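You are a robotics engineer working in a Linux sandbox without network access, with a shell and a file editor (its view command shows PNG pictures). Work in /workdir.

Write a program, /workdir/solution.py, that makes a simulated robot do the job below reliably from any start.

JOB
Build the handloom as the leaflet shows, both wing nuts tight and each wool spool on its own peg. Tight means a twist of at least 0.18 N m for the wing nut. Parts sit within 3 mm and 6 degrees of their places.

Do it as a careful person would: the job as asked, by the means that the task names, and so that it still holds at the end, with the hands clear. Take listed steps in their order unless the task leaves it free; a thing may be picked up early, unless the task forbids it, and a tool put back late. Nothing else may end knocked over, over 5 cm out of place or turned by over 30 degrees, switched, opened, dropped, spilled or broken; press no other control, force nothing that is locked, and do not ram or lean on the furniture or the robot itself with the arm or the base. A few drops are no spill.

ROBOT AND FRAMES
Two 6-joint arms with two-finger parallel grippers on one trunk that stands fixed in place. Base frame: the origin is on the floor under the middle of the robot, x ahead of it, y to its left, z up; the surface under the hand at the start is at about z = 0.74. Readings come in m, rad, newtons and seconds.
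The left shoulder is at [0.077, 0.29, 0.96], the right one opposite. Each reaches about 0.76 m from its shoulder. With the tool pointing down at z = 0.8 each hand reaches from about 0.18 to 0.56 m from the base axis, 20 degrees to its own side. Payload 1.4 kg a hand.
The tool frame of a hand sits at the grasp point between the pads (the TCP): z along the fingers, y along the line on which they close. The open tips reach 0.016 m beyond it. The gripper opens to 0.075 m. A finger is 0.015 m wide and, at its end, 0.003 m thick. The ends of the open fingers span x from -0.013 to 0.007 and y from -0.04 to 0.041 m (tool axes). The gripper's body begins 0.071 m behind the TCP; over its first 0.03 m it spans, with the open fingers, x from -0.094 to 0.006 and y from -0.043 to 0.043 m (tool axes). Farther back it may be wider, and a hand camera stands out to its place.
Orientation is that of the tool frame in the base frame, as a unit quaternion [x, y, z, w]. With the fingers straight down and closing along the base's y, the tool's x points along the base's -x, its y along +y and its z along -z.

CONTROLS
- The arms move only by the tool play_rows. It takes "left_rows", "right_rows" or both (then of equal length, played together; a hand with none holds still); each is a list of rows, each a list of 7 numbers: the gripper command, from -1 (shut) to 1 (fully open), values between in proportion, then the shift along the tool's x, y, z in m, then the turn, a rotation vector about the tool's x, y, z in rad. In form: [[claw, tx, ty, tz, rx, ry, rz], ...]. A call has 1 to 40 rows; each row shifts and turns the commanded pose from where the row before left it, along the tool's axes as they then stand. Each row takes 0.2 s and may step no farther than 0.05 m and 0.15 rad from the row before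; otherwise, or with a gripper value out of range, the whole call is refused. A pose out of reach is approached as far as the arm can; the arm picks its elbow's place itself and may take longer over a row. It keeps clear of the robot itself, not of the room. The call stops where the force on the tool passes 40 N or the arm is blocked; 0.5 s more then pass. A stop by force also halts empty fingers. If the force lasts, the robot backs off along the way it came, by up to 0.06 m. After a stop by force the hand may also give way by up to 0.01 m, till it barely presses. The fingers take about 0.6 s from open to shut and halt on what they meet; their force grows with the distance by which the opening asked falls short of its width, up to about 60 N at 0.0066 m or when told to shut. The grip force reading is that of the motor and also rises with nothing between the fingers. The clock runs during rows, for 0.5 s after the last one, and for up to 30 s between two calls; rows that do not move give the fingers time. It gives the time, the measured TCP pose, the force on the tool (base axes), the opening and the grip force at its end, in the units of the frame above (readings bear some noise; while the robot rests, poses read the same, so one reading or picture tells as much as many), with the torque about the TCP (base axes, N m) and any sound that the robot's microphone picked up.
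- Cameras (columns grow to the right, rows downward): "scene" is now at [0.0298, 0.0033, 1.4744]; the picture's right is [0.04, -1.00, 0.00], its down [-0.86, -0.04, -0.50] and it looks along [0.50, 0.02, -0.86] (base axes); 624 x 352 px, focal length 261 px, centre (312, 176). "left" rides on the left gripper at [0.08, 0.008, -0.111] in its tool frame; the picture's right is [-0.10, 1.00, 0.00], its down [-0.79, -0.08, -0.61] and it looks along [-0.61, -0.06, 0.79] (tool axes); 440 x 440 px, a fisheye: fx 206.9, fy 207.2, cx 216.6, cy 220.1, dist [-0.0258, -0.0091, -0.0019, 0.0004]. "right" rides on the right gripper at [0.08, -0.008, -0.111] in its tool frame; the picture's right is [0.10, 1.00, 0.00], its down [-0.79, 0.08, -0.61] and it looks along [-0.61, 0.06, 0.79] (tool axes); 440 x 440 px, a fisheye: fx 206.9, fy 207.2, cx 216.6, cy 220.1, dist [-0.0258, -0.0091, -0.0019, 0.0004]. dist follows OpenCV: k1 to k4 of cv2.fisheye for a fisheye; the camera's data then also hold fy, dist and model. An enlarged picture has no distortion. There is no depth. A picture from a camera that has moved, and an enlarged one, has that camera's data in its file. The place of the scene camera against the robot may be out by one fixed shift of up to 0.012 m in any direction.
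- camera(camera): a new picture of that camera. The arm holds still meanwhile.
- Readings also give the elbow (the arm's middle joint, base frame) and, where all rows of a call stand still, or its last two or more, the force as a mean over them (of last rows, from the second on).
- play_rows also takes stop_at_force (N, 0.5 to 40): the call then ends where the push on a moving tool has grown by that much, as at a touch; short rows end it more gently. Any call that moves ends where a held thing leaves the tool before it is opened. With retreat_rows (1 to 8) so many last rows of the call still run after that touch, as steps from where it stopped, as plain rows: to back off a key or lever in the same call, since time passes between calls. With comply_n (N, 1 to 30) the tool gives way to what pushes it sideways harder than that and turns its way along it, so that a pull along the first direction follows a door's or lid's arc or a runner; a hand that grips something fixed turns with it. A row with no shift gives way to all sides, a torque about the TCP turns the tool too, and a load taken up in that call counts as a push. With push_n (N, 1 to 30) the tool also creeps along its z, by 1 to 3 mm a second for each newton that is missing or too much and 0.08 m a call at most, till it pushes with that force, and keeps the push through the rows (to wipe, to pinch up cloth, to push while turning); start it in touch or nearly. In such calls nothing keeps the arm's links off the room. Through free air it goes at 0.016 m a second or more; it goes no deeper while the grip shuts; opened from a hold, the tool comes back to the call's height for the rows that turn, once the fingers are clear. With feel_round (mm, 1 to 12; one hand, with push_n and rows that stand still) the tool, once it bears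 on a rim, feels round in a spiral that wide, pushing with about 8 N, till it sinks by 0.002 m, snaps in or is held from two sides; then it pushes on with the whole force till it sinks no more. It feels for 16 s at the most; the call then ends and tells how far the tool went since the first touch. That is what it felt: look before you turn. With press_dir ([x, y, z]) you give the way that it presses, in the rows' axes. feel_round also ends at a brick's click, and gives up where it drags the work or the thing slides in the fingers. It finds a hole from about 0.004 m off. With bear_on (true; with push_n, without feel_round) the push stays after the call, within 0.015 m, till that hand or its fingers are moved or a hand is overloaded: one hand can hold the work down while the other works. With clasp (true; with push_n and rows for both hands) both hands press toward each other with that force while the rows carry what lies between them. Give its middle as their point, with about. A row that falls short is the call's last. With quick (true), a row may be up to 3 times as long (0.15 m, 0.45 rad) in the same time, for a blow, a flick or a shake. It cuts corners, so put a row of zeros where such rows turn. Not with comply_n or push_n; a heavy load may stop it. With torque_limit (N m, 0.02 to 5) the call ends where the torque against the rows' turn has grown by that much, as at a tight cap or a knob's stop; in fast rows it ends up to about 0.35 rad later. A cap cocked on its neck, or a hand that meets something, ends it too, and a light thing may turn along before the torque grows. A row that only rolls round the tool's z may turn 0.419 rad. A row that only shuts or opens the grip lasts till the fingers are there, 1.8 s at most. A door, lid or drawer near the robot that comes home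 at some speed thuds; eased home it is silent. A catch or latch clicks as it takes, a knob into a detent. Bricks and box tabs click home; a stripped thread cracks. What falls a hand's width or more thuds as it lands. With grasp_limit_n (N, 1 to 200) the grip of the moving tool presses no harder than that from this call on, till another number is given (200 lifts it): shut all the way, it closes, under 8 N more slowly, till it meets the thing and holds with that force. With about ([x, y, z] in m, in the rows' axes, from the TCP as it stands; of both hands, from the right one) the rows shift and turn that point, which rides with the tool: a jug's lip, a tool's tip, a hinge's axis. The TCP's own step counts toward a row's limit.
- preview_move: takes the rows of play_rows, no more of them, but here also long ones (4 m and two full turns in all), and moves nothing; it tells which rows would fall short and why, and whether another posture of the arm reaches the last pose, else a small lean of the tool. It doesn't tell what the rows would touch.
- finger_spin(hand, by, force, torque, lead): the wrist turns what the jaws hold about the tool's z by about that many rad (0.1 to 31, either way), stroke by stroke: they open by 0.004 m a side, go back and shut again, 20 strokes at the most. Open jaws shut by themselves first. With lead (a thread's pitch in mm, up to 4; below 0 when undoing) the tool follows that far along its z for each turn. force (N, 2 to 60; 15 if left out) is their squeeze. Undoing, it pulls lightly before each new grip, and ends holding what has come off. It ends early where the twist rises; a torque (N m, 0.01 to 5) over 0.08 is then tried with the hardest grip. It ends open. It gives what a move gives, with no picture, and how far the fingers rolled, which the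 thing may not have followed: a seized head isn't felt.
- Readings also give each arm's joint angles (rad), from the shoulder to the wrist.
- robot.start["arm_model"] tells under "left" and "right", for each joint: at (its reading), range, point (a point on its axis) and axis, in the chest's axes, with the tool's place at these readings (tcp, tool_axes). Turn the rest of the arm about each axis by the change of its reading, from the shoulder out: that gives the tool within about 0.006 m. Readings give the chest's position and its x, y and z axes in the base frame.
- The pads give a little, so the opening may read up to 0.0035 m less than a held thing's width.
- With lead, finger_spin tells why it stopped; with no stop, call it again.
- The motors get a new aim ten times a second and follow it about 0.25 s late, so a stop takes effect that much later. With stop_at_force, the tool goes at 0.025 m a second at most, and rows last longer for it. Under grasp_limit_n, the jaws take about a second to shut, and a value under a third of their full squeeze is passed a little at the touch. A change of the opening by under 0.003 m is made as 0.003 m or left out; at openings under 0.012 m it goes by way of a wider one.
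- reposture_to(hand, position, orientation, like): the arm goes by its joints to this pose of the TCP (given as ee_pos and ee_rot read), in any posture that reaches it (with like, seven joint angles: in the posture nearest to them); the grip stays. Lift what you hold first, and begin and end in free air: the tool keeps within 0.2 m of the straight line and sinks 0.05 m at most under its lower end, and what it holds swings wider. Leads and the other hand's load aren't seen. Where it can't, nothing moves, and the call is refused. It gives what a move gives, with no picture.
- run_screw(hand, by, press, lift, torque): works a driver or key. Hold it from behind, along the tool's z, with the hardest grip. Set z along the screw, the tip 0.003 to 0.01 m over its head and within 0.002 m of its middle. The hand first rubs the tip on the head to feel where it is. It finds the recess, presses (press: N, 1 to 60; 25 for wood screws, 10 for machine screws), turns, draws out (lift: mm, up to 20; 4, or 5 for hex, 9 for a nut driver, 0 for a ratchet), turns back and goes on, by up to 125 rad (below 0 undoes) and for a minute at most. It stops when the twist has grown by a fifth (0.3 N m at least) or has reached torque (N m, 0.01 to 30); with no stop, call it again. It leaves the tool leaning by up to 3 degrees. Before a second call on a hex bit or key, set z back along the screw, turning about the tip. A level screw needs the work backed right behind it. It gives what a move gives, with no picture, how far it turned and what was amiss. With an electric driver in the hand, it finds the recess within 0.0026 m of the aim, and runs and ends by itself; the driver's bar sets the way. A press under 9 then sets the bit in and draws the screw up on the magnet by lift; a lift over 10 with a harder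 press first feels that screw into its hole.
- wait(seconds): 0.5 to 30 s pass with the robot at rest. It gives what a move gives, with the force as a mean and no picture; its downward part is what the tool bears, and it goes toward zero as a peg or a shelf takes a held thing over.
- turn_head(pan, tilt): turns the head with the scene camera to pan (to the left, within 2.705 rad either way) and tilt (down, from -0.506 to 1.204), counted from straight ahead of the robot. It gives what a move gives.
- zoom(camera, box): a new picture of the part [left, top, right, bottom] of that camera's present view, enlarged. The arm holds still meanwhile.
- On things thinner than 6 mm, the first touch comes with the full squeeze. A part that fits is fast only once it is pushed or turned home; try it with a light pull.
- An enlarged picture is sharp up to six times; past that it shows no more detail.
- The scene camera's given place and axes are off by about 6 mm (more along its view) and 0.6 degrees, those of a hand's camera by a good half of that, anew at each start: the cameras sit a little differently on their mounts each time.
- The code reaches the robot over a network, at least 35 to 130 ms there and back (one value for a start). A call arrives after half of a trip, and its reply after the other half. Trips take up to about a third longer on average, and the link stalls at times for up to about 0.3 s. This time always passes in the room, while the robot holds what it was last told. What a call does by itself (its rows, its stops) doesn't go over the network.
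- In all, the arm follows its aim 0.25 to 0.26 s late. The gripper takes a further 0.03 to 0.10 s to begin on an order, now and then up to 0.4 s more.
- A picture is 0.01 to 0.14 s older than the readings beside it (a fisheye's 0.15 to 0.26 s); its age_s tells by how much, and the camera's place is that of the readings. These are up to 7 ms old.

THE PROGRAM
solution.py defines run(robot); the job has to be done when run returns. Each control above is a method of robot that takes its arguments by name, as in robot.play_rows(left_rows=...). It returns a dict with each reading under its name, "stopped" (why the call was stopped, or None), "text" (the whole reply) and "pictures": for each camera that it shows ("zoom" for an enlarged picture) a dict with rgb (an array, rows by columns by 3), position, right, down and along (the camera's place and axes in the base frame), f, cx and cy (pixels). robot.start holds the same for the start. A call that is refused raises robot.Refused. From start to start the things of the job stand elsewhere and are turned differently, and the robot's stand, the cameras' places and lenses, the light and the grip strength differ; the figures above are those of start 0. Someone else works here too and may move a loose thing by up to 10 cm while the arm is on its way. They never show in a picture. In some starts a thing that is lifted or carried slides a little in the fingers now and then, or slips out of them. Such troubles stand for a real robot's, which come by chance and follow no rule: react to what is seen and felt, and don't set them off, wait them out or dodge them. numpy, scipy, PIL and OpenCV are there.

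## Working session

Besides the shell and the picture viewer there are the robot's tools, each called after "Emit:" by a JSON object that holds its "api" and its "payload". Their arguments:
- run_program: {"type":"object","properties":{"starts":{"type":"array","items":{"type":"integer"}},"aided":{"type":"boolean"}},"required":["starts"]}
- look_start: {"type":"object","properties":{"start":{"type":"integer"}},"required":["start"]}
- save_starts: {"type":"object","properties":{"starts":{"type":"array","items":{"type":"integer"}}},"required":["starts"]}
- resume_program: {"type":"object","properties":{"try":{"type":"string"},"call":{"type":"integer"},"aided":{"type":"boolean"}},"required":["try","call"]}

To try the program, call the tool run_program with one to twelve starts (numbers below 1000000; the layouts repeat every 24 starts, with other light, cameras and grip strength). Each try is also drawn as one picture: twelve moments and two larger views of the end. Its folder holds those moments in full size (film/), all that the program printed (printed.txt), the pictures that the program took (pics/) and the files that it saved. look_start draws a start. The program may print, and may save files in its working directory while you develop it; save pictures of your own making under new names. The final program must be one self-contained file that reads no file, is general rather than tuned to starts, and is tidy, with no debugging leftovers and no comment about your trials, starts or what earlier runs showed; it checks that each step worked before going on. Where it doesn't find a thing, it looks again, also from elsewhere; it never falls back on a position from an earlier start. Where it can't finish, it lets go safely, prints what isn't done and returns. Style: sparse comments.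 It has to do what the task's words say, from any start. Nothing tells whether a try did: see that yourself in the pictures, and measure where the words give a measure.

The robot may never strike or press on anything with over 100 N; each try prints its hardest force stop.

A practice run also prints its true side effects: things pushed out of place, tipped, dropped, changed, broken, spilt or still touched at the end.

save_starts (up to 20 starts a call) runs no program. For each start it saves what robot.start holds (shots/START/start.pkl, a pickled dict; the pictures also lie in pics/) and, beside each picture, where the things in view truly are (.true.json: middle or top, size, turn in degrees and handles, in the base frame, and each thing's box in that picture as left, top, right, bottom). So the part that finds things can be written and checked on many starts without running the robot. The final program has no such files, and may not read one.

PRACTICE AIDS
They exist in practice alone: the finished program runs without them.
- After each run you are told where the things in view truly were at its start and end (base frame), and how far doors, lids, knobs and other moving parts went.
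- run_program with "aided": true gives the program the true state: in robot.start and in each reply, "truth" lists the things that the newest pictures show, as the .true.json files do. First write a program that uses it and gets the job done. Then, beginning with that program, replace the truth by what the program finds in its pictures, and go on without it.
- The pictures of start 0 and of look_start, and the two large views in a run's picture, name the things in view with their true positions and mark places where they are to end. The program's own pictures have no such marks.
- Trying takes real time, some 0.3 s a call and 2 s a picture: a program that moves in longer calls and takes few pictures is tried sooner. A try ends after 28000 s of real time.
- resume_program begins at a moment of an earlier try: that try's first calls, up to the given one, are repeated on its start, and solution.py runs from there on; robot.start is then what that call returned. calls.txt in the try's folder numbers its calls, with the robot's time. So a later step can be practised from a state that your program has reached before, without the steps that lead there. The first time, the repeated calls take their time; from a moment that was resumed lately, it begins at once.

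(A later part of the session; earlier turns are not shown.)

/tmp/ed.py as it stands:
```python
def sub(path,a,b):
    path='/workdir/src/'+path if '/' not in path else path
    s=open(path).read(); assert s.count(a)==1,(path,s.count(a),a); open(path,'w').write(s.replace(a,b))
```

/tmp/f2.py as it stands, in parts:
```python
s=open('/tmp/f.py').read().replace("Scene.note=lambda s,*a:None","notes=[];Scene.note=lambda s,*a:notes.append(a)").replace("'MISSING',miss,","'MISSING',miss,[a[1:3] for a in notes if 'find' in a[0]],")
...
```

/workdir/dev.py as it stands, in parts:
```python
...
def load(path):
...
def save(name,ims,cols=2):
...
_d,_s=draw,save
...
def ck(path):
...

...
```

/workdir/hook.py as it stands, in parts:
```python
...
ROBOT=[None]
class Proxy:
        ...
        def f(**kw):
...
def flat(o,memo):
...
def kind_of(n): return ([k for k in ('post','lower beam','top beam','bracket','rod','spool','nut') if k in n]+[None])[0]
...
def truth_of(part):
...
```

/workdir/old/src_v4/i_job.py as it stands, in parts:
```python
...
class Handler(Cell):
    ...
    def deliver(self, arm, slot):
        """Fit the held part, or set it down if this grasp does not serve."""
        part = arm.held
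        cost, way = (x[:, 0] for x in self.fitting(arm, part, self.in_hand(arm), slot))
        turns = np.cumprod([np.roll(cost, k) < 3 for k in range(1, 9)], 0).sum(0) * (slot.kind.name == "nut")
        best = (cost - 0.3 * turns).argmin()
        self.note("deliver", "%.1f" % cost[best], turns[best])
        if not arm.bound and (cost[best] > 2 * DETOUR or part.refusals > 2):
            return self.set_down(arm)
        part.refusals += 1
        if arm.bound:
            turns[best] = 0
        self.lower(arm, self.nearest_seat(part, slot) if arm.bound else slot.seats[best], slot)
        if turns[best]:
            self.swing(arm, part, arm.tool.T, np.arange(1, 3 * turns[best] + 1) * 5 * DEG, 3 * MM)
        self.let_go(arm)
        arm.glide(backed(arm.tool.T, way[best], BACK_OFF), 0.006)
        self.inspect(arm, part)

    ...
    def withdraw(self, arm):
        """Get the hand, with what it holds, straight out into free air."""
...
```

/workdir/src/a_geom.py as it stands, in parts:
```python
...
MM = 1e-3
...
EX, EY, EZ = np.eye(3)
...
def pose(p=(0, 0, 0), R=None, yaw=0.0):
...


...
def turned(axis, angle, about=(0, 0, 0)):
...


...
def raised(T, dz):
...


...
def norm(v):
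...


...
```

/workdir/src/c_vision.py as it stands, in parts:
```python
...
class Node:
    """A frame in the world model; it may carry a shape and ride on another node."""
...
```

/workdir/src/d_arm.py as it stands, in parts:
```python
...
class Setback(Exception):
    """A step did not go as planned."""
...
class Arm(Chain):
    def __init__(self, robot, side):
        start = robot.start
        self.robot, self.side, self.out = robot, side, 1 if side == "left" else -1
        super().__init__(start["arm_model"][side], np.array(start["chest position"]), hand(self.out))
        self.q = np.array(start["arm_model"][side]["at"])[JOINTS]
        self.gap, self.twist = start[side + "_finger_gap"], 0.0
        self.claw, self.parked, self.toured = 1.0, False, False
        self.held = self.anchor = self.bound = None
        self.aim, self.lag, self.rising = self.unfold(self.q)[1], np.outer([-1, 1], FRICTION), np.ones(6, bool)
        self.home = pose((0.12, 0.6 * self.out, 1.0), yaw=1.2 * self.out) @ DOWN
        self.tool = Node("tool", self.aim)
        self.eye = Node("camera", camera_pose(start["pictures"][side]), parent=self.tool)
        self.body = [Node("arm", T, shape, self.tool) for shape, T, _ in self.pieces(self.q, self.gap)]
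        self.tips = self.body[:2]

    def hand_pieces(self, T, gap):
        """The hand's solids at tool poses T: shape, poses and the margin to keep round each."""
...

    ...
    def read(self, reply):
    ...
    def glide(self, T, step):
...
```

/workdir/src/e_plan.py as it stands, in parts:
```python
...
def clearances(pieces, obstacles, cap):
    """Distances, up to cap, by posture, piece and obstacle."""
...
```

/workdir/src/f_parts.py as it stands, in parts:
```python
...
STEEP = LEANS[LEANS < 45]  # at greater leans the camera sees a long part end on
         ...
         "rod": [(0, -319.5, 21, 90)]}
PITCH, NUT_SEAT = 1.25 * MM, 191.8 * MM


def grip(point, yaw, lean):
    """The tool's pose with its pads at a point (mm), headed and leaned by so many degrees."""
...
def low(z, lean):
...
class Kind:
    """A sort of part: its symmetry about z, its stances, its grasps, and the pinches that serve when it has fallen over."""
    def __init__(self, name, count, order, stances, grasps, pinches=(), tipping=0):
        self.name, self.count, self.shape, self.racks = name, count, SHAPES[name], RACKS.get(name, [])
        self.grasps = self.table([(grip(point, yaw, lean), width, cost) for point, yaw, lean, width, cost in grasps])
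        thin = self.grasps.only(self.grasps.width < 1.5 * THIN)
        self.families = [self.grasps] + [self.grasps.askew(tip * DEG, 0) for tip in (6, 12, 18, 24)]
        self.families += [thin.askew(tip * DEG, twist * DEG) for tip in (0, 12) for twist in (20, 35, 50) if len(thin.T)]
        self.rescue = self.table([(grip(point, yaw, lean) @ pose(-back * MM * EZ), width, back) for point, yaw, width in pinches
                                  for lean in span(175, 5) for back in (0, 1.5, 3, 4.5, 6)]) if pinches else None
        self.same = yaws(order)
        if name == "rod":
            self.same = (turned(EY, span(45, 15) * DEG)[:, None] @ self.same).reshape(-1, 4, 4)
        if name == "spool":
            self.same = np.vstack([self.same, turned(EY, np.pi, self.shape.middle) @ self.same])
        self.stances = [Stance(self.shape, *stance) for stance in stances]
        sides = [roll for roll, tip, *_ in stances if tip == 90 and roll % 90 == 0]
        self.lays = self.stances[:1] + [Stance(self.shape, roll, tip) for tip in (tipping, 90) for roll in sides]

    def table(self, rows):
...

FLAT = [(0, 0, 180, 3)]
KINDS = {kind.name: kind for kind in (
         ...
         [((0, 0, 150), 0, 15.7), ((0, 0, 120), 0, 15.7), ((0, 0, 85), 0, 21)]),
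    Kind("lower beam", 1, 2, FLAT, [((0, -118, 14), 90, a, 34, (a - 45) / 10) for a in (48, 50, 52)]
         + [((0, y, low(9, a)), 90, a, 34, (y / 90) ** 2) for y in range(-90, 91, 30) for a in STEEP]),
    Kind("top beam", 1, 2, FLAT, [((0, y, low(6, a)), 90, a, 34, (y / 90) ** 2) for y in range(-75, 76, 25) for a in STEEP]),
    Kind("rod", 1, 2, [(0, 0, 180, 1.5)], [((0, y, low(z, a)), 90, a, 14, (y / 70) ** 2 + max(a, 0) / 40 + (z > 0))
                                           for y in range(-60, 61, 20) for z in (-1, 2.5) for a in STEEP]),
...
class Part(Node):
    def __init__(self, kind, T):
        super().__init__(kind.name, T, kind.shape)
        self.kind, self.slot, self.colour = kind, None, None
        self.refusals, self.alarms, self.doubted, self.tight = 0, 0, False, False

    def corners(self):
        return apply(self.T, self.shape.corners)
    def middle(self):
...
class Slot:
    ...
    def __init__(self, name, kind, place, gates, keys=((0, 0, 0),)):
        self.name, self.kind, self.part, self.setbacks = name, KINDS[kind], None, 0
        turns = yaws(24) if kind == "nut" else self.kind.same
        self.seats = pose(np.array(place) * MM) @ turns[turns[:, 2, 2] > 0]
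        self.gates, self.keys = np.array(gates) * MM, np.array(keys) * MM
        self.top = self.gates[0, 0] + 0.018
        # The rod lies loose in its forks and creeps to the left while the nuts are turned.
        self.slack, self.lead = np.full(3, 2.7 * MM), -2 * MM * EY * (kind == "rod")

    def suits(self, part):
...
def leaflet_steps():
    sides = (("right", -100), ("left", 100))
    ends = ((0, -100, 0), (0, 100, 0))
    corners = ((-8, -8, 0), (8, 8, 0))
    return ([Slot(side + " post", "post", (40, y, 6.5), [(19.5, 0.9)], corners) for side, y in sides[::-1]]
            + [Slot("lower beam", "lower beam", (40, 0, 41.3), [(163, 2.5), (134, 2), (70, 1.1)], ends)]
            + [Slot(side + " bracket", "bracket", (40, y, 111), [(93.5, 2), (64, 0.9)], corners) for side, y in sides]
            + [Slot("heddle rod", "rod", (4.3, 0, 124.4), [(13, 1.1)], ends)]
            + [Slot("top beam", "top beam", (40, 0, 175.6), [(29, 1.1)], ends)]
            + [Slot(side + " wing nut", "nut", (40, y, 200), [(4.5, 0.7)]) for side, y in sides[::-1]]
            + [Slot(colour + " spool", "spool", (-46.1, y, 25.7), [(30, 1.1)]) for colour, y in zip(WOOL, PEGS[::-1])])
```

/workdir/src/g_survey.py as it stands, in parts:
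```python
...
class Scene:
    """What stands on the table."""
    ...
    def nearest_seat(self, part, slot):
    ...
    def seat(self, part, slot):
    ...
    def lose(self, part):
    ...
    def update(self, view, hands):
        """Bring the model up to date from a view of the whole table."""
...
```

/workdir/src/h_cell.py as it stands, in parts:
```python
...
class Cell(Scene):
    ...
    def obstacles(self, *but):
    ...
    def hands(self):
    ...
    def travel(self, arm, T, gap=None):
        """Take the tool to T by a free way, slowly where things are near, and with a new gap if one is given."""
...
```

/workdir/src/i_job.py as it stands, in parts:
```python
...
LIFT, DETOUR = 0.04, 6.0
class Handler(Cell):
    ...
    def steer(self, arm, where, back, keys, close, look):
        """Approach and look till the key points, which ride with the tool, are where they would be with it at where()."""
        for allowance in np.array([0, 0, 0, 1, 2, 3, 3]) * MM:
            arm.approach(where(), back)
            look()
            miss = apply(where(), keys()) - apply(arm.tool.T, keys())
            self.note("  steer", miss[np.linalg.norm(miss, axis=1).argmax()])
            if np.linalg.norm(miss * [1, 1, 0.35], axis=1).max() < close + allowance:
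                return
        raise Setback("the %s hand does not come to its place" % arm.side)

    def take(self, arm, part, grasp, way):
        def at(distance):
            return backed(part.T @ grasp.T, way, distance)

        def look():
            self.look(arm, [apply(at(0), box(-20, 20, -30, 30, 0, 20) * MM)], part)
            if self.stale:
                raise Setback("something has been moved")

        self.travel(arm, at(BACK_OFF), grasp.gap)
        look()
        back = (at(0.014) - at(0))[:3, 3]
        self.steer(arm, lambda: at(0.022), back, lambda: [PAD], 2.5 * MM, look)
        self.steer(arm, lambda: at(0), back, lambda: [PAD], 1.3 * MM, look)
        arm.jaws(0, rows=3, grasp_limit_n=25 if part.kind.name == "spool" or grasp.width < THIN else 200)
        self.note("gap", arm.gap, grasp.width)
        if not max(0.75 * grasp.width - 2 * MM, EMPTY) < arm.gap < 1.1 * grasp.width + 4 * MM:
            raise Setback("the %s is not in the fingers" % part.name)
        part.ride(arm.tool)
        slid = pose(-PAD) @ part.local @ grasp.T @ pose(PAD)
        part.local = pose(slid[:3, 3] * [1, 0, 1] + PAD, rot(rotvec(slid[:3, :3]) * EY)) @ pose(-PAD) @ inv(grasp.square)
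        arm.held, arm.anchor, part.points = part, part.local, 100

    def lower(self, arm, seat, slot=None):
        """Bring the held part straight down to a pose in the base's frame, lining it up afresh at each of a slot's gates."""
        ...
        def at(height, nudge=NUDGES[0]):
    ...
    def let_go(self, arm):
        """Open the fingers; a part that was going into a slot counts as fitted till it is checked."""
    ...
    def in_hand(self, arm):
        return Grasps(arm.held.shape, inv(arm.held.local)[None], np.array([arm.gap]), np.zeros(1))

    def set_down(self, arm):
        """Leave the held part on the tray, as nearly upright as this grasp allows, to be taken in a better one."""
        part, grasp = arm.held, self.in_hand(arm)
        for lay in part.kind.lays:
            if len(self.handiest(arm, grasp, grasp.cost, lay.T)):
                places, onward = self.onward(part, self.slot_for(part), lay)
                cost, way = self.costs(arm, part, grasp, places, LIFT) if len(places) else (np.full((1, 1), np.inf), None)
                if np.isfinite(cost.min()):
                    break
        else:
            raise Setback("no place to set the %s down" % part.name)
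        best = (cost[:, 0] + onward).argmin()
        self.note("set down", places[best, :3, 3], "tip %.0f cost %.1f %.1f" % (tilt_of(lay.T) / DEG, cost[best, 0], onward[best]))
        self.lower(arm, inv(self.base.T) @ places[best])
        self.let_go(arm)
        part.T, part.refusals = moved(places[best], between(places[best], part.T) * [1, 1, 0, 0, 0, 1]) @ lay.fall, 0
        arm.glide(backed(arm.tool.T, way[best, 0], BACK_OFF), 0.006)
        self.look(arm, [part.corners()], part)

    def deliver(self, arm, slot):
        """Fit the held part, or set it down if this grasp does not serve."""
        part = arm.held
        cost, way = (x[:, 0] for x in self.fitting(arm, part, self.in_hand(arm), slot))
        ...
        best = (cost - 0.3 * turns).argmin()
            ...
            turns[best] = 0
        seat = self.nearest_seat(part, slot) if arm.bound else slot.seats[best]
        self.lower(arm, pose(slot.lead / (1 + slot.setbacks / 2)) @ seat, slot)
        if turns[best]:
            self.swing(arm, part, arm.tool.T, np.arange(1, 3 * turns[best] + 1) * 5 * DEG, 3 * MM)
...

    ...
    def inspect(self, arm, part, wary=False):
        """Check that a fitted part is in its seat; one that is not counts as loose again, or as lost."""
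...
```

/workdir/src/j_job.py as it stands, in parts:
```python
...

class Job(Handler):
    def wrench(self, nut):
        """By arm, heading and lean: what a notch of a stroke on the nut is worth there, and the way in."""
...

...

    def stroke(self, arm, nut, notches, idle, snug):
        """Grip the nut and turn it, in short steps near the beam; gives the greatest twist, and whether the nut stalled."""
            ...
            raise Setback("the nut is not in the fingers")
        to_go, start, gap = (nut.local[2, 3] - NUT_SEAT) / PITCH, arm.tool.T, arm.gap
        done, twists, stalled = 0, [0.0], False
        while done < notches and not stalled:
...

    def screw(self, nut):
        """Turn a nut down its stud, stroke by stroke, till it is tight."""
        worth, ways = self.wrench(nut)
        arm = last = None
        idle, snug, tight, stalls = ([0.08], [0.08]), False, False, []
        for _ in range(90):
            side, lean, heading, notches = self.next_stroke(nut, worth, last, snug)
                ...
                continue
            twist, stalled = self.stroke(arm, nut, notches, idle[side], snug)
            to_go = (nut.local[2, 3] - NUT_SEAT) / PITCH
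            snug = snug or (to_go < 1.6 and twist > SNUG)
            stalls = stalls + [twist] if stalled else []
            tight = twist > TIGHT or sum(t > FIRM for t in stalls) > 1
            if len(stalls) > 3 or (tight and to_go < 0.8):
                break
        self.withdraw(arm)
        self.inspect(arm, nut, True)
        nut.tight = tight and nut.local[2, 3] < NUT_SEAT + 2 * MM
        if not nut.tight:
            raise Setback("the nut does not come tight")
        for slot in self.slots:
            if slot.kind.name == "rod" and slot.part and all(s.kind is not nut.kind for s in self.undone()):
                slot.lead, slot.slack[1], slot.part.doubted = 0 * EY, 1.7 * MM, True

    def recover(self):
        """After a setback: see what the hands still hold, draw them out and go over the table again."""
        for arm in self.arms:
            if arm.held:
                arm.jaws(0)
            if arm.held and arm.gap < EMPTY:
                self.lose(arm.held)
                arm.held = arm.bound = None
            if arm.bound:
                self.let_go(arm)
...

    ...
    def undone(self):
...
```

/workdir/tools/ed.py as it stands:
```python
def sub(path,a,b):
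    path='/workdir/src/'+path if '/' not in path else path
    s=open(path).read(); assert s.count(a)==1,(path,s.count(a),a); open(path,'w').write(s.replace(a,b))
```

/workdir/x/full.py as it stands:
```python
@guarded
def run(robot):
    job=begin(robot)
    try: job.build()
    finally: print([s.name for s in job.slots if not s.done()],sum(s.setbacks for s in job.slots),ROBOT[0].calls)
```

```bash
cd /workdir && ./L 038 33 826 925 250 | grep -v " loom " | cut -c1-250; ./L 038 25 860 915 250 | grep -v " loom " | grep -v move | cut -c1-250
```

```text
826 move r 2 miss [-1.9 2.1 0.3 0 -0.2 0.6] F [5.25, 2.54, 1.32] gap 39.3
827 move r 1 miss [-1.8 3.5 5.6 -0.1 -0.4 1.] F [-0.39, -2.76, 4.39] gap 39.3
827 stroke right n 18 turn -24 to go -0.1 gap 39.3 39.3 idle 0.06 [0.12, 0.27, 0.42]
829 RODTRUE 2.0
830 move r 7 miss [-1.3 0.3 -2.7 -0.5 0.4 -0.2] F [4.99, 3.86, 0.81] gap 56.4
833 locate base 0.92 0.92 [0.29 0.56] 0.1
833 look r agree 0.87 tool [1.3 -1.6 0.2 0 -0.1 -0.2] base [0.14 0.26] nut 193/0.73 d[-0.4 0.4 0.2 1.1 0.1 10]est-true [-7.3 -12.7 -0.4] tilt 1.1/0
833 inspect [-0.2 0.02 0] [1.1, 0.1, 9.9] 0.73 193
833 plan right wing nut right 14.2 nut [469.07 -390.3 759.32] [0 3.9 11.75] [0 -866.03 500] skew 0 0
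835 move r 24 miss [-16.2 -1.8 -1.1 0.6 0.8 -1.8] F [-1.24, 0.26, 1.54] gap 52.4
837 look r agree 0.79 tool [0.6 1.9 -0.9 0.1 0.1 0.1] base [-0.2 -0.08] nut 146/0.76 d[-1.3 0.4 0.2 0.1 0.9 -0.7]est-true [-6.5 -11.8 -0.1] tilt 127.2/127
838 move r 10 miss [-12.7 -0.5 0.2 0.7 0.1 -1.3] F [-0.01, 0.09, 2.31] gap 52.4
840 look r agree 0.81 tool [-0.9 -1.4 -0.1 -0.2 0.1 -0.1] base [0 0] nut 161/0.87 d[-0.1 -0.1 -0.3 -0.5 1.5 -1.1]est-true [-6.6 -11.8 -0.3] tilt 126.2/127
840 steer [14.2 2.13 -0.25]
841 move r 10 miss [-13.2 1.6 -1.1 0.4 0.5 -0.6] F [-0.38, -0.72, 2.21] gap 52.4
843 look r agree 0.80 tool [0.2 -0.2 0 -0.1 0 0] base [0 0] nut 150/0.87 d[0.2 0.3 0 -0.1 0.1 0.9]est-true [-6.5 -11.6 -0.2] tilt 126.2/127
843 steer [13.2 -1.29 1.11]
844 move r 10 miss [-14.9 2.9 -4.8 0.4 1.5 -0.3] F [-2.08, 0.0, 1.87] gap 52.4
846 look r agree 0.81 tool [0.1 0.2 0 -0.1 0 0] base [0 0] nut 150/0.85 d[0.1 -0.2 -0.1 0.6 -0.4 0.2]est-true [-6.3 -11.7 -0.3] tilt 126.1/127
846 steer [15.01 -3.51 4.7]
847 move r 10 miss [-14.5 2.7 -6.1 0.3 2.1 -0.3] F [-2.1, -0.22, 2.24] gap 52.4
849 look r agree 0.82 tool [0.1 0 0.1 0 0 -0.1] base [0 0] nut 152/0.87 d[0.7 0.1 -0.3 -0.3 0.2 0]est-true [-5.7 -11.7 -0.5] tilt 126.1/127
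849 steer [15.52 -2.57 5.64]
850 move r 10 miss [-10.7 2. -5.1 0 1.4 0.2] F [-1.76, -0.42, 2.33] gap 52.4
852 look r agree 0.82 tool [-0.1 0.2 0.2 0 0 0] base [0 0] nut 150/0.86 d[-0.4 -0.1 0 0.4 0.1 0.2]est-true [-6.1 -11.8 -0.5] tilt 125.8/127
852 steer [10.71 -2.44 5.02]
853 move r 10 miss [-11.3 1.7 -5.8 0.4 1.7 0] F [-4.74, 0.27, 2.16] gap 52.4
855 look r agree 0.83 tool [0 0.1 0.1 0 0 -0.1] base [0 0] nut 148/0.88 d[0.2 -0.1 -0.1 0.5 0 0.2]est-true [-5.9 -11.8 -0.6] tilt 125.6/127
855 steer [11.71 -2.1 5.58]
856 move r 10 miss [-7.1 0.8 -3.8 0.2 1. -0.2] F [-4.01, -0.1, 1.64] gap 52.4
858 look r agree 0.84 tool [-0.2 -0.4 0.1 -0.1 0 -0.1] base [0 0] nut 150/0.89 d[-0.5 0.1 0.2 1.6 0.4 0.2]est-true [-6.4 -11.6 -0.2] tilt 124.4/127
858 steer [7.04 -0.84 4.23]
858 SETBACK right wing nut the right hand does not come to its place
859 move r 1 miss [-4.3 0.7 -0.5 0.1 0.2 0] F [3.67, -1.25, -2.82] gap 52.4
860 move r 22 miss [-19.5 7.7 -1.3 0.6 -0.5 -0.9] F [0.95, -1.45, -2.58] gap 52.4
868 locate tray 0.91 0.91 [-0.32 -0.01] 0.0
868 locate base 0.88 0.88 [0.13 0.05] 0.0
868 ends 1.57 1.5
868 find spool 0.75 [425.0, 293.0, 771.0, 0]
868 plan right wing nut right 13.9 nut [468.85 -389.69 759.02] [0 2.6 12.5] [0 -866.03 500] skew 0 0
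870 move r 18 miss [0.4 2.8 -0.6 0.1 0.4 0.8] F [-1.55, 0.57, 1.32] gap 52.4
872 look r agree 0.84 tool [0.4 0.9 0.3 0.1 0 0] base [-0.25 0.09] nut 163/0.82 d[-0.7 -0.1 0.5 -1.1 -1.8 -0.7]est-true [-6.1 -11.6 0] tilt 126.5/127
873 move r 10 miss [3.1 0.9 1.2 0 -0.2 0.3] F [0.04, -0.25, 2.31] gap 52.4
875 look r agree 0.80 tool [-0.5 -0.7 -0.3 -0.2 0.1 0] base [0 0] nut 150/0.81 d[-1. 0.3 0.3 -0.7 0.1 -0.5]est-true [-7.1 -11.3 0.2] tilt 126.7/127
875 steer [-3.46 0.4 -0.71]
876 move r 9 miss [0.7 0 0.1 0.2 0.1 0.4] F [0.63, -0.74, 2.38] gap 52.4
878 look r agree 0.84 tool [0.2 0 0.1 0 0 0] base [0 0] nut 152/0.86 d[-0.2 0.3 0.7 -0.3 0.1 -0.1]est-true [-7.2 -11. 0.8] tilt 126.8/127
878 steer [-0.93 0.36 0.43]
879 move r 8 miss [0.6 0.5 0.4 -0.1 0.1 0.3] F [-0.23, -0.62, 2.59] gap 52.4
881 look r agree 0.86 tool [0.2 -0.1 0.1 0.1 -0.1 -0.1] base [0 0] nut 196/0.90 d[0.3 0 0.3 0.1 -0.6 0]est-true [-6.9 -11.1 1.1] tilt 127.2/127
881 steer [-0.38 -0.37 -0.33]
882 gap 0.0393 40.0
883 move r 11 miss [-2.2 0.5 -5.2 0.1 0.6 0] F [0.49, -0.51, -3.18] gap 39.3
885 look r agree 0.85 tool [-0.2 0.7 -0.8 0 0.1 0.1] base [0 0] held 172/0.92 d[-1. -0.1 1.2 -0.1 0.1 0.2] est-true [-6.1 -11. 0.1] tilt 126.5/127
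885 deliver inf 0
885 set down [373.77 -300.14 754.62] tip 90 cost 0.5 3.5
886 move r 11 miss [0.1 -1.1 -0.5 -0.2 -0.1 0] F [-0.59, 0.49, 1.35] gap 39.3
888 look r agree 0.88 tool [0.8 0.7 0.7 0.2 -0.4 0.5] base [0.21 0.49] held 170/0.88 d[0.1 0.1 0.1 0 0 0] est-true [-5.8 -12.3 0.9] tilt 90.3/90
889 move r 12 miss [-0.4 -0.1 2.5 0 0 -0.2] F [-0.4, 0.19, 4.0] gap 39.3
891 look r agree 0.87 tool [-0.2 -0.1 0.8 0.1 0.1 -0.1] base [0.07 0.14] held 170/0.89 d[0 0 -0.1 0 0.1 0] est-true [-5.8 -12.7 -0.1] tilt 89.8/90
891 down 0.4295316201972099
894 move r 10 miss [-1.1 0.6 -3.6 0.2 0.5 0.1] F [-0.37, 0.91, -2.72] gap 53.3
896 look r agree 0.88 tool [0 0 -1.3 0.1 0 -0.1] base [-0.18 0.16] nut 150/0.78 d[-2.4 -1.2 -1.3 -0.3 2. 1.1]est-true [-5.4 -13. -0.5] tilt 89.3/90
896 plan right wing nut right 5.6 nut [371.39 -301.01 753.33] [0 2.82 15.03] [0 -939.69 -342.02] skew 0 0
898 move r 12 miss [-1.2 0.7 -0.8 0.1 0.4 -0.1] F [5.34, 0.62, -1.14] gap 53.3
900 look r agree 0.79 tool [-0.2 -1.6 0.6 0.2 -0.2 -0.3] base [0.13 0.01] nut 219/0.64 d[-1.7 0.1 1.3 2.2 -7.8 -9.]est-true [-5.8 -12.2 0.5] tilt 90.8/90
901 move r 11 miss [-0.5 -0.4 -0.6 -0.2 0.5 0.1] F [-1.56, 0.85, 2.2] gap 53.3
903 look r agree 0.85 tool [-0.6 1.4 0.7 0.1 0 0.3] base [0.17 -0.5] nut 225/0.84 d[0.8 0 0.1 3.3 -7.6 4.3]est-true [-5.6 -12.5 0.6] tilt 90.9/90
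903 steer [-2.47 -3.26 -0.68]
904 move r 10 miss [-1.4 -0.5 -0.7 0 0 -0.2] F [0.31, 1.33, 2.67] gap 53.3
906 look r agree 0.85 tool [-0.2 -0.7 0.2 -0.1 0 0] base [-0.04 0.2] nut 213/0.89 d[-0.4 0.1 0.2 0.9 -2.1 2.3]est-true [-6.3 -12.6 0.7] tilt 91.1/90
906 steer [-0.29 0.37 0.35]
907 move r 9 miss [-1.5 0.9 4.6 0 -0.2 0.1] F [-4.54, 1.7, 12.85] gap 53.3
909 look r agree 0.81 tool [-0.5 0.3 0.3 0.1 0 0] base [-0.02 -0.2] nut 215/0.88 d[0.1 0 -0.2 0.2 -0.3 0.1]est-true [-6.2 -12.6 0.5] tilt 91.1/90
909 steer [2.12 -1.3 -5.13]
910 move r 9 miss [0.1 2.1 5.3 0.3 -0.2 0.5] F [-5.28, 1.74, 15.14] gap 53.3
912 look r agree 0.82 tool [0 0.3 0 0 0 0.1] base [0.12 0.04] nut 216/0.88 d[0.1 0.1 0.2 0 0.1 0.1]est-true [-6.1 -12.5 0.7] tilt 91.1/90
912 steer [-0.01 -2.4 -5.16]
913 move r 9 miss [0.2 0.8 4.8 0.2 -0.1 0.4] F [-7.83, 1.95, 20.43] gap 53.3
915 look r agree 0.84 tool [0 0.1 0.1 0 0 0] base [-0.05 -0.08] nut 221/0.88 d[-0.1 0 -0.1 0.1 0 -0.2]est-true [-6.2 -12.5 0.6] tilt 91.0/90
915 steer [-0.28 -0.98 -5.06]
916 RODTRUE 1.8
916 move r 9 miss [1.5 1.9 5. 0.5 -0.3 0.2] F [-7.67, 2.27, 21.91] gap 53.3
918 look r agree 0.82 tool [-0.3 0.3 0 0 0 0] base [-0.1 -0.09] nut 215/0.88 d[0.2 -0.2 -0.1 -0.2 0 0.2]est-true [-7. -12.7 0.5] tilt 91.1/90
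918 steer [-1.05 -2.36 -5.15]
919 move r 9 miss [1.3 1.4 4.5 0.3 -0.4 0.4] F [-9.09, 2.47, 27.25] gap 53.3
921 look r agree 0.84 tool [0.2 -0.1 0.4 0 -0.1 0] base [-0.13 -0.11] nut 216/0.89 d[-0.1 0.1 -0.1 0 0 -0.1]est-true [-7.2 -12.6 0.4] tilt 91.2/90
921 steer [-1.61 -1.23 -5.]
922 STOPPED play_rows stopped in row 1 (right hand): the force on the tool passed its limit at 41 N (the readings are from after the stop); the commanded pose is now the measured one
922 gap 0.0385 40.0
923 move r 11 miss [-4. -0.2 -9. -0.1 1.2 0.1] F [0.23, 0.79, -4.25] gap 11.1
925 look r agree 0.66 tool [-0.1 -0.3 -1.3 -0.1 0.1 -0.1] base [-0.19 0.63] held 133/0.25 d[0 0 0 0 0 0] est-true [-16.9 -6.9 2.] tilt 90.9/95 ['nut 0.25']
925 deliver inf 0
925 SETBACK right wing nut no place to set the nut down
860 look r agree 0.86 tool [0.6 2.4 -0.3 0.2 0.1 0.3] base [0.42 0.12] nut 166/0.68 d[2.6 1.3 -1.1 0.9 1.8 -1.4]est-true [22.1 5.1 -0.2] tilt 88.3/90
860 plan right wing nut right 4.8 nut [452.6 -330.09 753.49] [0 2.82 15.03] [0 -939.69 -342.02] skew 0 0
864 look r agree 0.84 tool [-0.7 -1.8 0.8 -0.1 -0.2 -0.2] base [0.02 -0.53] nut 218/0.72 d[0.9 0.2 -0.6 -7.7 6.9 6.8]est-true [22.1 4.7 -1.3] tilt 91.1/90
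867 look r agree 0.89 tool [0.9 1.7 -0.1 0.1 0 0.2] base [-0.11 -0.02] nut 219/0.93 d[-1. -0.3 -0.6 -3.2 4.5 -4.4]est-true [21.7 4.8 -2.] tilt 91.3/90
867 steer [1.35 -0.24 -2.03]
870 look r agree 0.89 tool [0 0.4 1. 0.1 -0.1 0] base [0 -0.22] nut 222/0.90 d[0 0.3 1. -0.2 0.8 -0.7]est-true [21.8 5.1 -1.] tilt 91.1/90
870 steer [1.11 -2.56 -5.24]
873 look r agree 0.88 tool [-1. 0.2 0.4 0 0.2 0.1] base [0.15 -0.08] nut 220/0.91 d[0.1 0 0.4 -0.2 0 -0.1]est-true [21.8 5.1 -0.6] tilt 91.3/90
873 steer [2.65 -2.74 -5.86]
876 look r agree 0.87 tool [0.3 -0.2 0.4 -0.1 0 0.1] base [0.08 -0.02] nut 218/0.91 d[0.1 0.1 0.3 -0.1 0.2 -0.1]est-true [21.9 5.1 -0.3] tilt 91.3/90
876 steer [2.02 -2.59 -5.64]
879 look r agree 0.86 tool [0.3 0 0.1 0 0 0] base [-0.09 -0.05] nut 219/0.90 d[0 0 0 0 0.1 0]est-true [22. 5.1 -0.3] tilt 91.3/90
879 steer [0.62 -1.8 -5.63]
882 look r agree 0.85 tool [0 0.1 0.3 0 0 0] base [-0.06 -0.07] nut 221/0.89 d[-0.1 0 0.1 -0.1 -0.1 0]est-true [21.9 5.1 -0.2] tilt 91.4/90
882 steer [-1.19 -1.54 -5.4]
883 gap 0.0 40.0
883 SETBACK right wing nut the nut is not in the fingers
893 locate tray 0.76 0.76 [0.14 0.03] 0.1
893 locate base 0.86 0.86 [-0.25 -0.16] -0.0
893 ends 1.35 -0.5
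893 find nut 0.75 [559.0, -417.0, 755.0, 90]
893 plan right wing nut right 3.9 nut [563.85 -424.98 754.59] [-0.38 1.17 14.86] [253.13 -779.06 -573.58] skew 0 0
897 look r agree 0.84 tool [-1.2 -3.1 -1.1 -0.1 -0.1 -0.6] base [0 0] nut 215/0.92 d[0.2 -0.8 -0.3 -1.3 -0.6 0]est-true [22.4 6.3 0.1] tilt 91.4/90
900 look r agree 0.84 tool [0.4 1.9 -0.2 0 0.1 0.2] base [0 0] nut 214/0.93 d[0.4 -0.4 -0.6 0.2 0.4 0]est-true [22.9 5.9 -0.4] tilt 91.1/90
900 steer [1.84 -0.28 2.86]
903 look r agree 0.87 tool [-0.2 -0.1 0.2 0 0 0] base [0 0] nut 217/0.93 d[-0.2 -0.1 0.2 0.1 0 -0.1]est-true [22.7 5.9 -0.2] tilt 91.0/90
903 steer [0.3 0.73 0.36]
904 RODTRUE -1.0
904 gap 0.0029 40.0
904 SETBACK right wing nut the nut is not in the fingers
```

```bash
cd /workdir && for r in 026 027 028 029 030 031 032 033 034 035 036 037 038; do n=$(ls -d runs/${r}_start* 2>/dev/null | wc -l); echo "run $r: $n starts"; for d in runs/${r}_start*; do [ -f $d/log.txt ] && grep -E "SETBACK|INJECT" $d/log.txt | grep -iE "slip|left the tool|leaves" | grep -v injected | sed "s|^|   ${d##*_} |" | cut -c1-170; done; done
```

```text
run 026: 1 starts
run 027: 1 starts
run 028: 1 starts
run 029: 6 starts
run 030: 1 starts
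run 031: 6 starts
run 032: 12 starts
   start14 1146 SETBACK right wing nut the left arm fell short: stopped in row 4 (left hand): the held thing left the tool; the commanded pose is now the measured one
   start14 1187 SETBACK right wing nut the left arm fell short: stopped in row 4 (left hand): the held thing left the tool; the commanded pose is now the measured one
   start20 1171 SETBACK right wing nut the left arm fell short: stopped in row 4 (left hand): the held thing left the tool; the commanded pose is now the measured one
   start9 849 SETBACK heddle rod the right arm fell short: stopped in row 1 (right hand): the held thing left the tool; the commanded pose is now the measured one
   start9 1966 SETBACK orange spool the left arm fell short: stopped in row 13 (left hand): the held thing left the tool; the commanded pose is now the measured one
run 033: 1 starts
run 034: 1 starts
run 035: 12 starts
   start11 1350 SETBACK cream spool the right arm fell short: stopped in row 6 (right hand): the held thing left the tool; the commanded pose is now the measured one
   start9 339 SETBACK left bracket the left arm fell short: stopped in row 5 (left hand): the held thing left the tool; the commanded pose is now the measured one
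run 036: 12 starts
run 037: 12 starts
   start35 560 SETBACK top beam the right arm fell short: stopped in row 8 (right hand): the held thing left the tool; the commanded pose is now the measured one
   start44 414 SETBACK top beam the right arm fell short: stopped in row 14 (right hand): the held thing left the tool; the commanded pose is now the measured one
run 038: 12 starts
   start33 240 SETBACK right bracket the left arm fell short: stopped in row 8 (left hand): the held thing left the tool; the commanded pose is now the measured one
   start43 1136 SETBACK right wing nut the right arm fell short: stopped in row 4 (right hand): the held thing left the tool; the commanded pose is now the measured one
```

```bash
cd /workdir && mkdir -p old/src_v7 && cp src/*.py old/src_v7/ && cat > /tmp/e1.py <<'E'
exec(open('/tmp/ed.py').read())
# rod
sub('f_parts.py','''        # The rod lies loose in its forks and creeps to the left while the nuts are turned.
        self.slack, self.lead = np.full(3, 2.7 * MM), -2 * MM * EY * (kind == "rod")
''','''        self.slack = np.array([2.7, 1.4 if kind == "rod" else 2.7, 2.7]) * MM
''')
sub('f_parts.py','''(4.3, 0, 124.4)''','''(4.3, -CREEP, 124.4)''')
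sub('f_parts.py','''PITCH, NUT_SEAT = 1.25 * MM, 191.8 * MM
''','''PITCH, NUT_SEAT = 1.25 * MM, 191.8 * MM
CREEP = 1.3  # mm allowed for the loose rod's creeping to the left while the first nut is turned
''')
sub('f_parts.py','''        self.refusals, self.alarms, self.doubted, self.tight = 0, 0, False, False
''','''        self.refusals, self.alarms, self.doubted, self.tight = 0, 0, False, False
        self.idle_twists = {"left": [0.08], "right": [0.08]}
''')
sub('i_job.py','''        seat = self.nearest_seat(part, slot) if arm.bound else slot.seats[best]
        self.lower(arm, pose(slot.lead / (1 + slot.setbacks / 2)) @ seat, slot)
''','''        self.lower(arm, self.nearest_seat(part, slot) if arm.bound else slot.seats[best], slot)
''')
sub('j_job.py','''class Job(Handler):
''','''def turns_to_go(nut):
    return (nut.local[2, 3] - NUT_SEAT) / PITCH


class Job(Handler):
''')
sub('j_job.py','''    def stroke(self, arm, nut, notches, idle, snug):''','''    def stroke(self, arm, nut, notches, snug):''')
sub('j_job.py','''        to_go, start, gap = (nut.local[2, 3] - NUT_SEAT) / PITCH, arm.tool.T, arm.gap
''','''        to_go, start, gap, idle = turns_to_go(nut), arm.tool.T, arm.gap, nut.idle_twists[arm.side]
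''')
sub('j_job.py','''        """Turn a nut down its stud, stroke by stroke, till it is tight."""
        worth, ways = self.wrench(nut)
        arm = last = None
        idle, snug, tight, stalls = ([0.08], [0.08]), False, False, []
''','''        """Turn a nut down its stud, stroke by stroke, till it is tight; the first one halts on the way for the rod's sake."""
        worth, ways = self.wrench(nut)
        halt = turns_to_go(nut) > 2.5 and not any(part.tight for part in self.parts)
        arm = last = None
        snug, tight, stalls = False, False, []
''')
sub('j_job.py','''            twist, stalled = self.stroke(arm, nut, notches, idle[side], snug)
            to_go = (nut.local[2, 3] - NUT_SEAT) / PITCH
''','''            twist, stalled = self.stroke(arm, nut, notches, snug)
            to_go = turns_to_go(nut)
''')
sub('j_job.py','''            if len(stalls) > 3 or (tight and to_go < 0.8):
                break
        self.withdraw(arm)
        self.inspect(arm, nut, True)
        nut.tight = tight and nut.local[2, 3] < NUT_SEAT + 2 * MM
        if not nut.tight:
            raise Setback("the nut does not come tight")
        for slot in self.slots:
            if slot.kind.name == "rod" and slot.part and all(s.kind is not nut.kind for s in self.undone()):
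                slot.lead, slot.slack[1], slot.part.doubted = 0 * EY, 1.7 * MM, True
''','''            if len(stalls) > 3 or (tight and to_go < 0.8) or (halt and to_go < 1.4):
                break
        self.withdraw(arm)
        self.inspect(arm, nut, True)
        nut.tight = tight and turns_to_go(nut) < 1.6
        self.doubt_rod()
        if not nut.tight and not (halt and turns_to_go(nut) < 2.5):
            raise Setback("the nut does not come tight")

    def doubt_rod(self):
        slot = next(slot for slot in self.slots if slot.kind.name == "rod")
        if any(part.tight for part in self.parts):
            slot.seats[:, 1, 3] = 0
        if slot.part:
            self.seat(slot.part, slot)
            slot.part.doubted = True
''')
# blocked steering, grasp no longer free
sub('i_job.py','''        for allowance in np.array([0, 0, 0, 1, 2, 3, 3]) * MM:
''','''        held_up = 0
        for allowance in np.array([0, 0, 0, 1, 2, 3, 3]) * MM:
''')
sub('i_job.py','''            if np.linalg.norm(miss * [1, 1, 0.35], axis=1).max() < close + allowance:
                return
''','''            held_up = held_up + 1 if miss[:, 2].max() < -3.5 * MM else 0
            if held_up > 2:
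                break
            if np.linalg.norm(miss * [1, 1, 0.35], axis=1).max() < close + allowance:
                return
''')
sub('i_job.py','''                raise Setback("something has been moved")

''','''                raise Setback("something has been moved")
            if clearances(arm.hand_pieces(at(0)[None], grasp.gap), self.obstacles(part), MM).min() < -MM:
                raise Setback("the %s lies otherwise than was thought" % part.name)

''')
sub('i_job.py','''        arm.held, arm.anchor, part.points = part, part.local, 100
''','''        arm.held, arm.anchor, arm.width, arm.source, part.points = part, part.local, grasp.width, arm.tool.T, 100
''')
sub('d_arm.py','''        self.held = self.anchor = self.bound = None
''','''        self.held = self.anchor = self.width = self.source = self.bound = None
''')
sub('i_job.py','''np.array([arm.gap]), np.zeros(1))
''','''np.array([arm.width]), np.zeros(1))

    def put_back(self, arm):
        """Let the held part go just over where it was taken, and leave it to be found anew."""
        part = arm.held
        self.travel(arm, raised(arm.source, LIFT))
        arm.glide(raised(arm.source, 4 * MM), 0.003)
        self.let_go(arm)
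        self.lose(part)
''')
sub('i_job.py','''        else:
            raise Setback("no place to set the %s down" % part.name)
''','''        else:
            self.put_back(arm)
            raise Setback("no place to set the %s down" % part.name)
''')
E
python3 /tmp/e1.py && ./mk.sh x/full.py; cat /tmp/f2.py; cat /tmp/f.py
```

```text
2212 solution.py
s=open('/tmp/f.py').read().replace("Scene.note=lambda s,*a:None","notes=[];Scene.note=lambda s,*a:notes.append(a)").replace("'MISSING',miss,","'MISSING',miss,[a[1:3] for a in notes if 'find' in a[0]],")
exec(s)
# offline: find fallen parts in the drop run's surveys
from dev import *
R=sys.argv[1]
def upgrade(job):
    job.ghosts=[];job.surveys=3;job.table=job.room[1]
    for s,n in zip(job.slots,leaflet_steps()): s.slack,s.lead,s.seats=n.slack,n.lead,n.seats
    return job
def sview(f,job):
    rgb,fo,c,T,tr=pickle.load(open(f,'rb'));v=object.__new__(View);v.rgb=rgb.astype(np.float32);v.f,v.c,v.dist,v.maps=fo,c,None,{};v.size=np.array(rgb.shape[1::-1]);v.eye=Node('e',T,parent=job.head);return v,tr
if __name__=='__main__':
  ims=[]
  for s in sys.argv[2:]:
    d=f'/workdir/runs/{R}_start{s}';f=sorted(glob.glob(d+'/o/*_s.pkl'))[-1];n=int(f[-10:-6])
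    job=upgrade(ck(d+f'/ck{n}.pkl'));v,tr=sview(f,job);ROBOT[0].truth=tr
    Scene.note=lambda s,*a:None
    t0=time.time();old=list(job.parts);job.update(v,job.hands());out=[]
    ok=[(p,min((t for t in tr if kind_of(t['name'])==p.kind.name),key=lambda t:norm(p.middle()-t['centre']),default=None)) for p in job.parts]
    OFF[:2]=np.median([p.middle()-t['centre'] for p,t in ok if t and p in old],0)[:2]
    for p in job.parts:
        if p not in old or p.name=='rod': out.append('%s %.2f/%d %s'%(p.name,p.match,p.points,truth_of(p)[9:]))
    miss=[k for k in KINDS if sum(p.kind.name==k for p in job.parts)<KINDS[k].count]
    print(s,'%.0fs'%(time.time()-t0),'; '.join(out).replace('  ',' '),'MISSING',miss,flush=True)
    Image.fromarray(draw2(v,job.marks+job.parts,job.marks+job.parts,scale=1)).save(f[:-4]+'.jpg',quality=88)
    ROBOT[0].calls=n;memo={};root=flat(job,memo);pickle.dump((root,memo,n),open(d+'/new.pkl','wb'))
```

```bash
cd /workdir && cat > /tmp/e2.py <<'E'
exec(open('/tmp/ed.py').read())
sub('i_job.py','''            if clearances(arm.hand_pieces(at(0)[None], grasp.gap), self.obstacles(part), MM).min() < -MM:
                raise Setback("the %s lies otherwise than was thought" % part.name)
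''','''            if clearances(arm.hand_pieces(at(0)[None], grasp.gap)[:2], self.obstacles(part), MM).min() < -1.5 * MM:
                raise Setback("no room for the fingers at the %s" % part.name)
''')
sub('j_job.py','''        for arm in self.arms:
            for step in (self.let_go if arm.bound else self.set_down,) * bool(arm.held) + (self.park,):
                try:
                    step(arm)
                except (Setback, self.robot.Refused) as why:
                    print("while standing down:", why)
''','''        for step, arm in itertools.product((self.set_down, self.put_back, self.park), self.arms):
            try:
                if arm.bound:
                    self.let_go(arm)
                if arm.held or step == self.park:
                    step(arm)
            except (Setback, self.robot.Refused) as why:
                print("while standing down:", why)
''')
sub('f_parts.py','''        self.rescue = self.table([(grip(point, yaw, lean) @ pose(-back * MM * EZ), width, back) for point, yaw, width in pinches
                                  for lean in span(175, 5) for back in (0, 1.5, 3, 4.5, 6)]) if pinches else None
''','''        on_edge = turned(EY, ("beam" in name) * np.pi / 2, self.shape.middle)
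        self.rescue = self.table([(on_edge @ grip(point, yaw, lean) @ pose(-back * MM * EZ), width, back) for point, yaw, width in pinches
                                  for lean in span(175, 5) for back in (0, 1.5, 3, 4.5, 6)]) if pinches else None
''')
sub('f_parts.py','''        if name == "spool":
            self.same''','''        if name == "spool" or "beam" in name:
            self.same''')
sub('f_parts.py','''FLAT = [(0, 0, 180, 3)]''','''BEAM_STANCES = [(0, 0, 180, 3), (-90, 90, 180, 3)]''')
sub('f_parts.py','''    Kind("lower beam", 1, 2, FLAT, [((0, -118, 14), 90, a, 34, (a - 45) / 10) for a in (48, 50, 52)]
         + [((0, y, low(9, a)), 90, a, 34, (y / 90) ** 2) for y in range(-90, 91, 30) for a in STEEP]),
    Kind("top beam", 1, 2, FLAT, [((0, y, low(6, a)), 90, a, 34, (y / 90) ** 2) for y in range(-75, 76, 25) for a in STEEP]),
''','''    Kind("lower beam", 1, 2, BEAM_STANCES, [((0, -118, 14), 90, a, 34, (a - 45) / 10) for a in (48, 50, 52)]
         + [((0, y, low(9, a)), 90, a, 34, (y / 90) ** 2) for y in range(-90, 91, 30) for a in STEEP],
         [((0, y, 18), 90, 21.7) for y in (-50, 0, 50)], 47),
    Kind("top beam", 1, 2, BEAM_STANCES,
         [((0, y, low(6, a)), 90, a, 34, (y / 90) ** 2) for y in range(-75, 76, 25) for a in STEEP],
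         [((0, y, 15), 90, 15.8) for y in (-50, 0, 50)], 47),
''')
E
python3 /tmp/e2.py && ./mk.sh x/full.py; for d in runs/03[678]_start*; do grep -E "SETBACK (lower|top) beam" $d/log.txt | head -2 | sed "s|^|${d#runs/} |" | cut -c1-150; done; ls runs/038_start47 runs/038_start47/o | head -80 | tr '\n' ' '
```

```text
2218 solution.py
036_start13 144 SETBACK top beam the left arm fell short: injected slip
036_start3 163 SETBACK top beam the left arm fell short: injected slip
036_start7 144 SETBACK lower beam the left arm fell short: injected slip
037_start35 560 SETBACK top beam the right arm fell short: stopped in row 8 (right hand): the held thing left the tool; the commanded pose is now the 
037_start44 414 SETBACK top beam the right arm fell short: stopped in row 14 (right hand): the held thing left the tool; the commanded pose is now the
038_start47 121 SETBACK lower beam something has been moved
038_start47 147 SETBACK lower beam the left arm fell short: injected slip
runs/038_start47: calls.txt ck114.pkl ck130.pkl ck145.pkl ck157.pkl ck234.pkl ck255.pkl ck30.pkl ck332.pkl ck353.pkl ck429.pkl ck450.pkl ck46.pkl ck526.pkl ck547.pkl ck626.pkl ck73.pkl ck90.pkl film film.png log.txt o pics printed.txt solution.py  runs/038_start47/o: 0010_s.jpg 0010_s.pkl 0019.jpg 0030.jpg 0036.jpg 0039.jpg 0042.jpg 0046.jpg 0050.jpg 0053.jpg 0056.jpg 0059.jpg 0062.jpg 0065.jpg 0068.jpg 0073.jpg 0077.jpg 0080.jpg 0083.jpg 0086.jpg 0090.jpg 0094.jpg 0097.jpg 0100.jpg 0103.jpg 0106.jpg 0109.jpg 0114.jpg 0121.jpg 0130_s.jpg 0130_s.pkl 0134.jpg 0137.jpg 0140.jpg 0145.jpg 0157_s.jpg 0157_s.pkl 0164_s.jpg 0164_s.pkl 0167.jpg 0172.jpg 0177.jpg 0183.jpg 0189.jpg 0194.jpg 0199.jpg 0204.jpg 0210.jpg 0215.jpg 0220.jpg 0225.jpg 0234_s.jpg 
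```

```bash
cd /workdir && cat > /tmp/b.py <<'E'
from dev import *
def upgrade(job):
    job.ghosts=[];job.surveys=3;job.table=job.room[1]
    for s,n in zip(job.slots,leaflet_steps()): s.slack,s.seats=n.slack,n.seats
    for p in job.parts: p.idle_twists={"left": [0.08], "right": [0.08]}
    for a in job.arms: a.width=a.source=None
    return job
def sview(f,job):
    rgb,fo,c,T,tr=pickle.load(open(f,'rb'));v=object.__new__(View);v.rgb=rgb.astype(np.float32);v.f,v.c,v.dist,v.maps=fo,c,None,{};v.size=np.array(rgb.shape[1::-1]);v.eye=Node('e',T,parent=job.head);return v,tr
if __name__=='__main__':
  for d,n,name in [('038_start47',147,'lower beam'),('036_start13',144,'top beam'),('036_start3',163,'top beam'),('036_start7',144,'lower beam'),('037_start35',560,'top beam'),('037_start44',414,'top beam')]:
    d='/workdir/runs/'+d;f=[f for f in sorted(glob.glob(d+'/o/*_s.pkl')) if int(f[-10:-6])>n][0];m=int(f[-10:-6])
    job=upgrade(ck(d+f'/ck{m}.pkl'));v,tr=sview(f,job);ROBOT[0].truth=tr
    for p in list(job.parts):
        if p.name==name: job.lose(p)
    notes=[];Scene.note=lambda s,*a:notes.append(a)
    t0=time.time();old=list(job.parts);job.update(v,job.hands());out=[]
    ok=[(p,min((t for t in tr if kind_of(t['name'])==p.kind.name),key=lambda t:norm(p.middle()-t['centre']),default=None)) for p in job.parts]
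    OFF[:2]=np.median([p.middle()-t['centre'] for p,t in ok if t and p in old],0)[:2]
    for p in job.parts:
        if p not in old: out.append('%s %.2f/%d %s'%(p.name,p.match,p.points,truth_of(p)[9:]))
    print(d[-11:],'%.0fs'%(time.time()-t0),'; '.join(out).replace('  ',' '),[a[1:3] for a in notes if 'find' in a[0]],flush=True)
    Image.fromarray(draw2(v,job.marks+job.parts,job.marks+job.parts,scale=1)).save(f[:-4]+'.jpg',quality=88)
    ROBOT[0].calls=m;memo={};root=flat(job,memo);pickle.dump((root,memo,m),open(d+'/new.pkl','wb'))
E
./py /tmp/b.py
```

```text
038_start47 52s lower beam 0.87/183 [ 2.1 1.2 -0.5] tilt 90.0/90 [('lower beam', '0.79')]
036_start13 43s top beam 0.24/129 [-0.  0. -0.3] tilt 0.0/0 [('top beam', '0.75'), ('nut', '0.53')]
/036_start3 24s top beam 0.22/202 [-0.2 0.3 -0.3] tilt 0.0/0; bracket 0.51/49 [ 0.9 -0.9 -0.1] tilt 90.0/90 [('top beam', '0.81'), ('bracket', '0.78'), ('nut', '0.53')]
/036_start7 28s lower beam 0.41/227 [-0.1 -2.8 -0.9] tilt 0.0/0; orange spool 0.56/57 [ 4.6 0.8 -1.9] tilt 90.0/90 [('lower beam', '0.92'), ('spool', '0.73')]
037_start35 32s top beam 0.25/184 [-1.9 -1.2 -0.3] tilt 0.0/0 [('top beam', '0.80')]
037_start44 0s top beam 0.89/149 [ 0.3 0.7 -0.4] tilt 0.0/0 [('top beam', '0.77')]
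```

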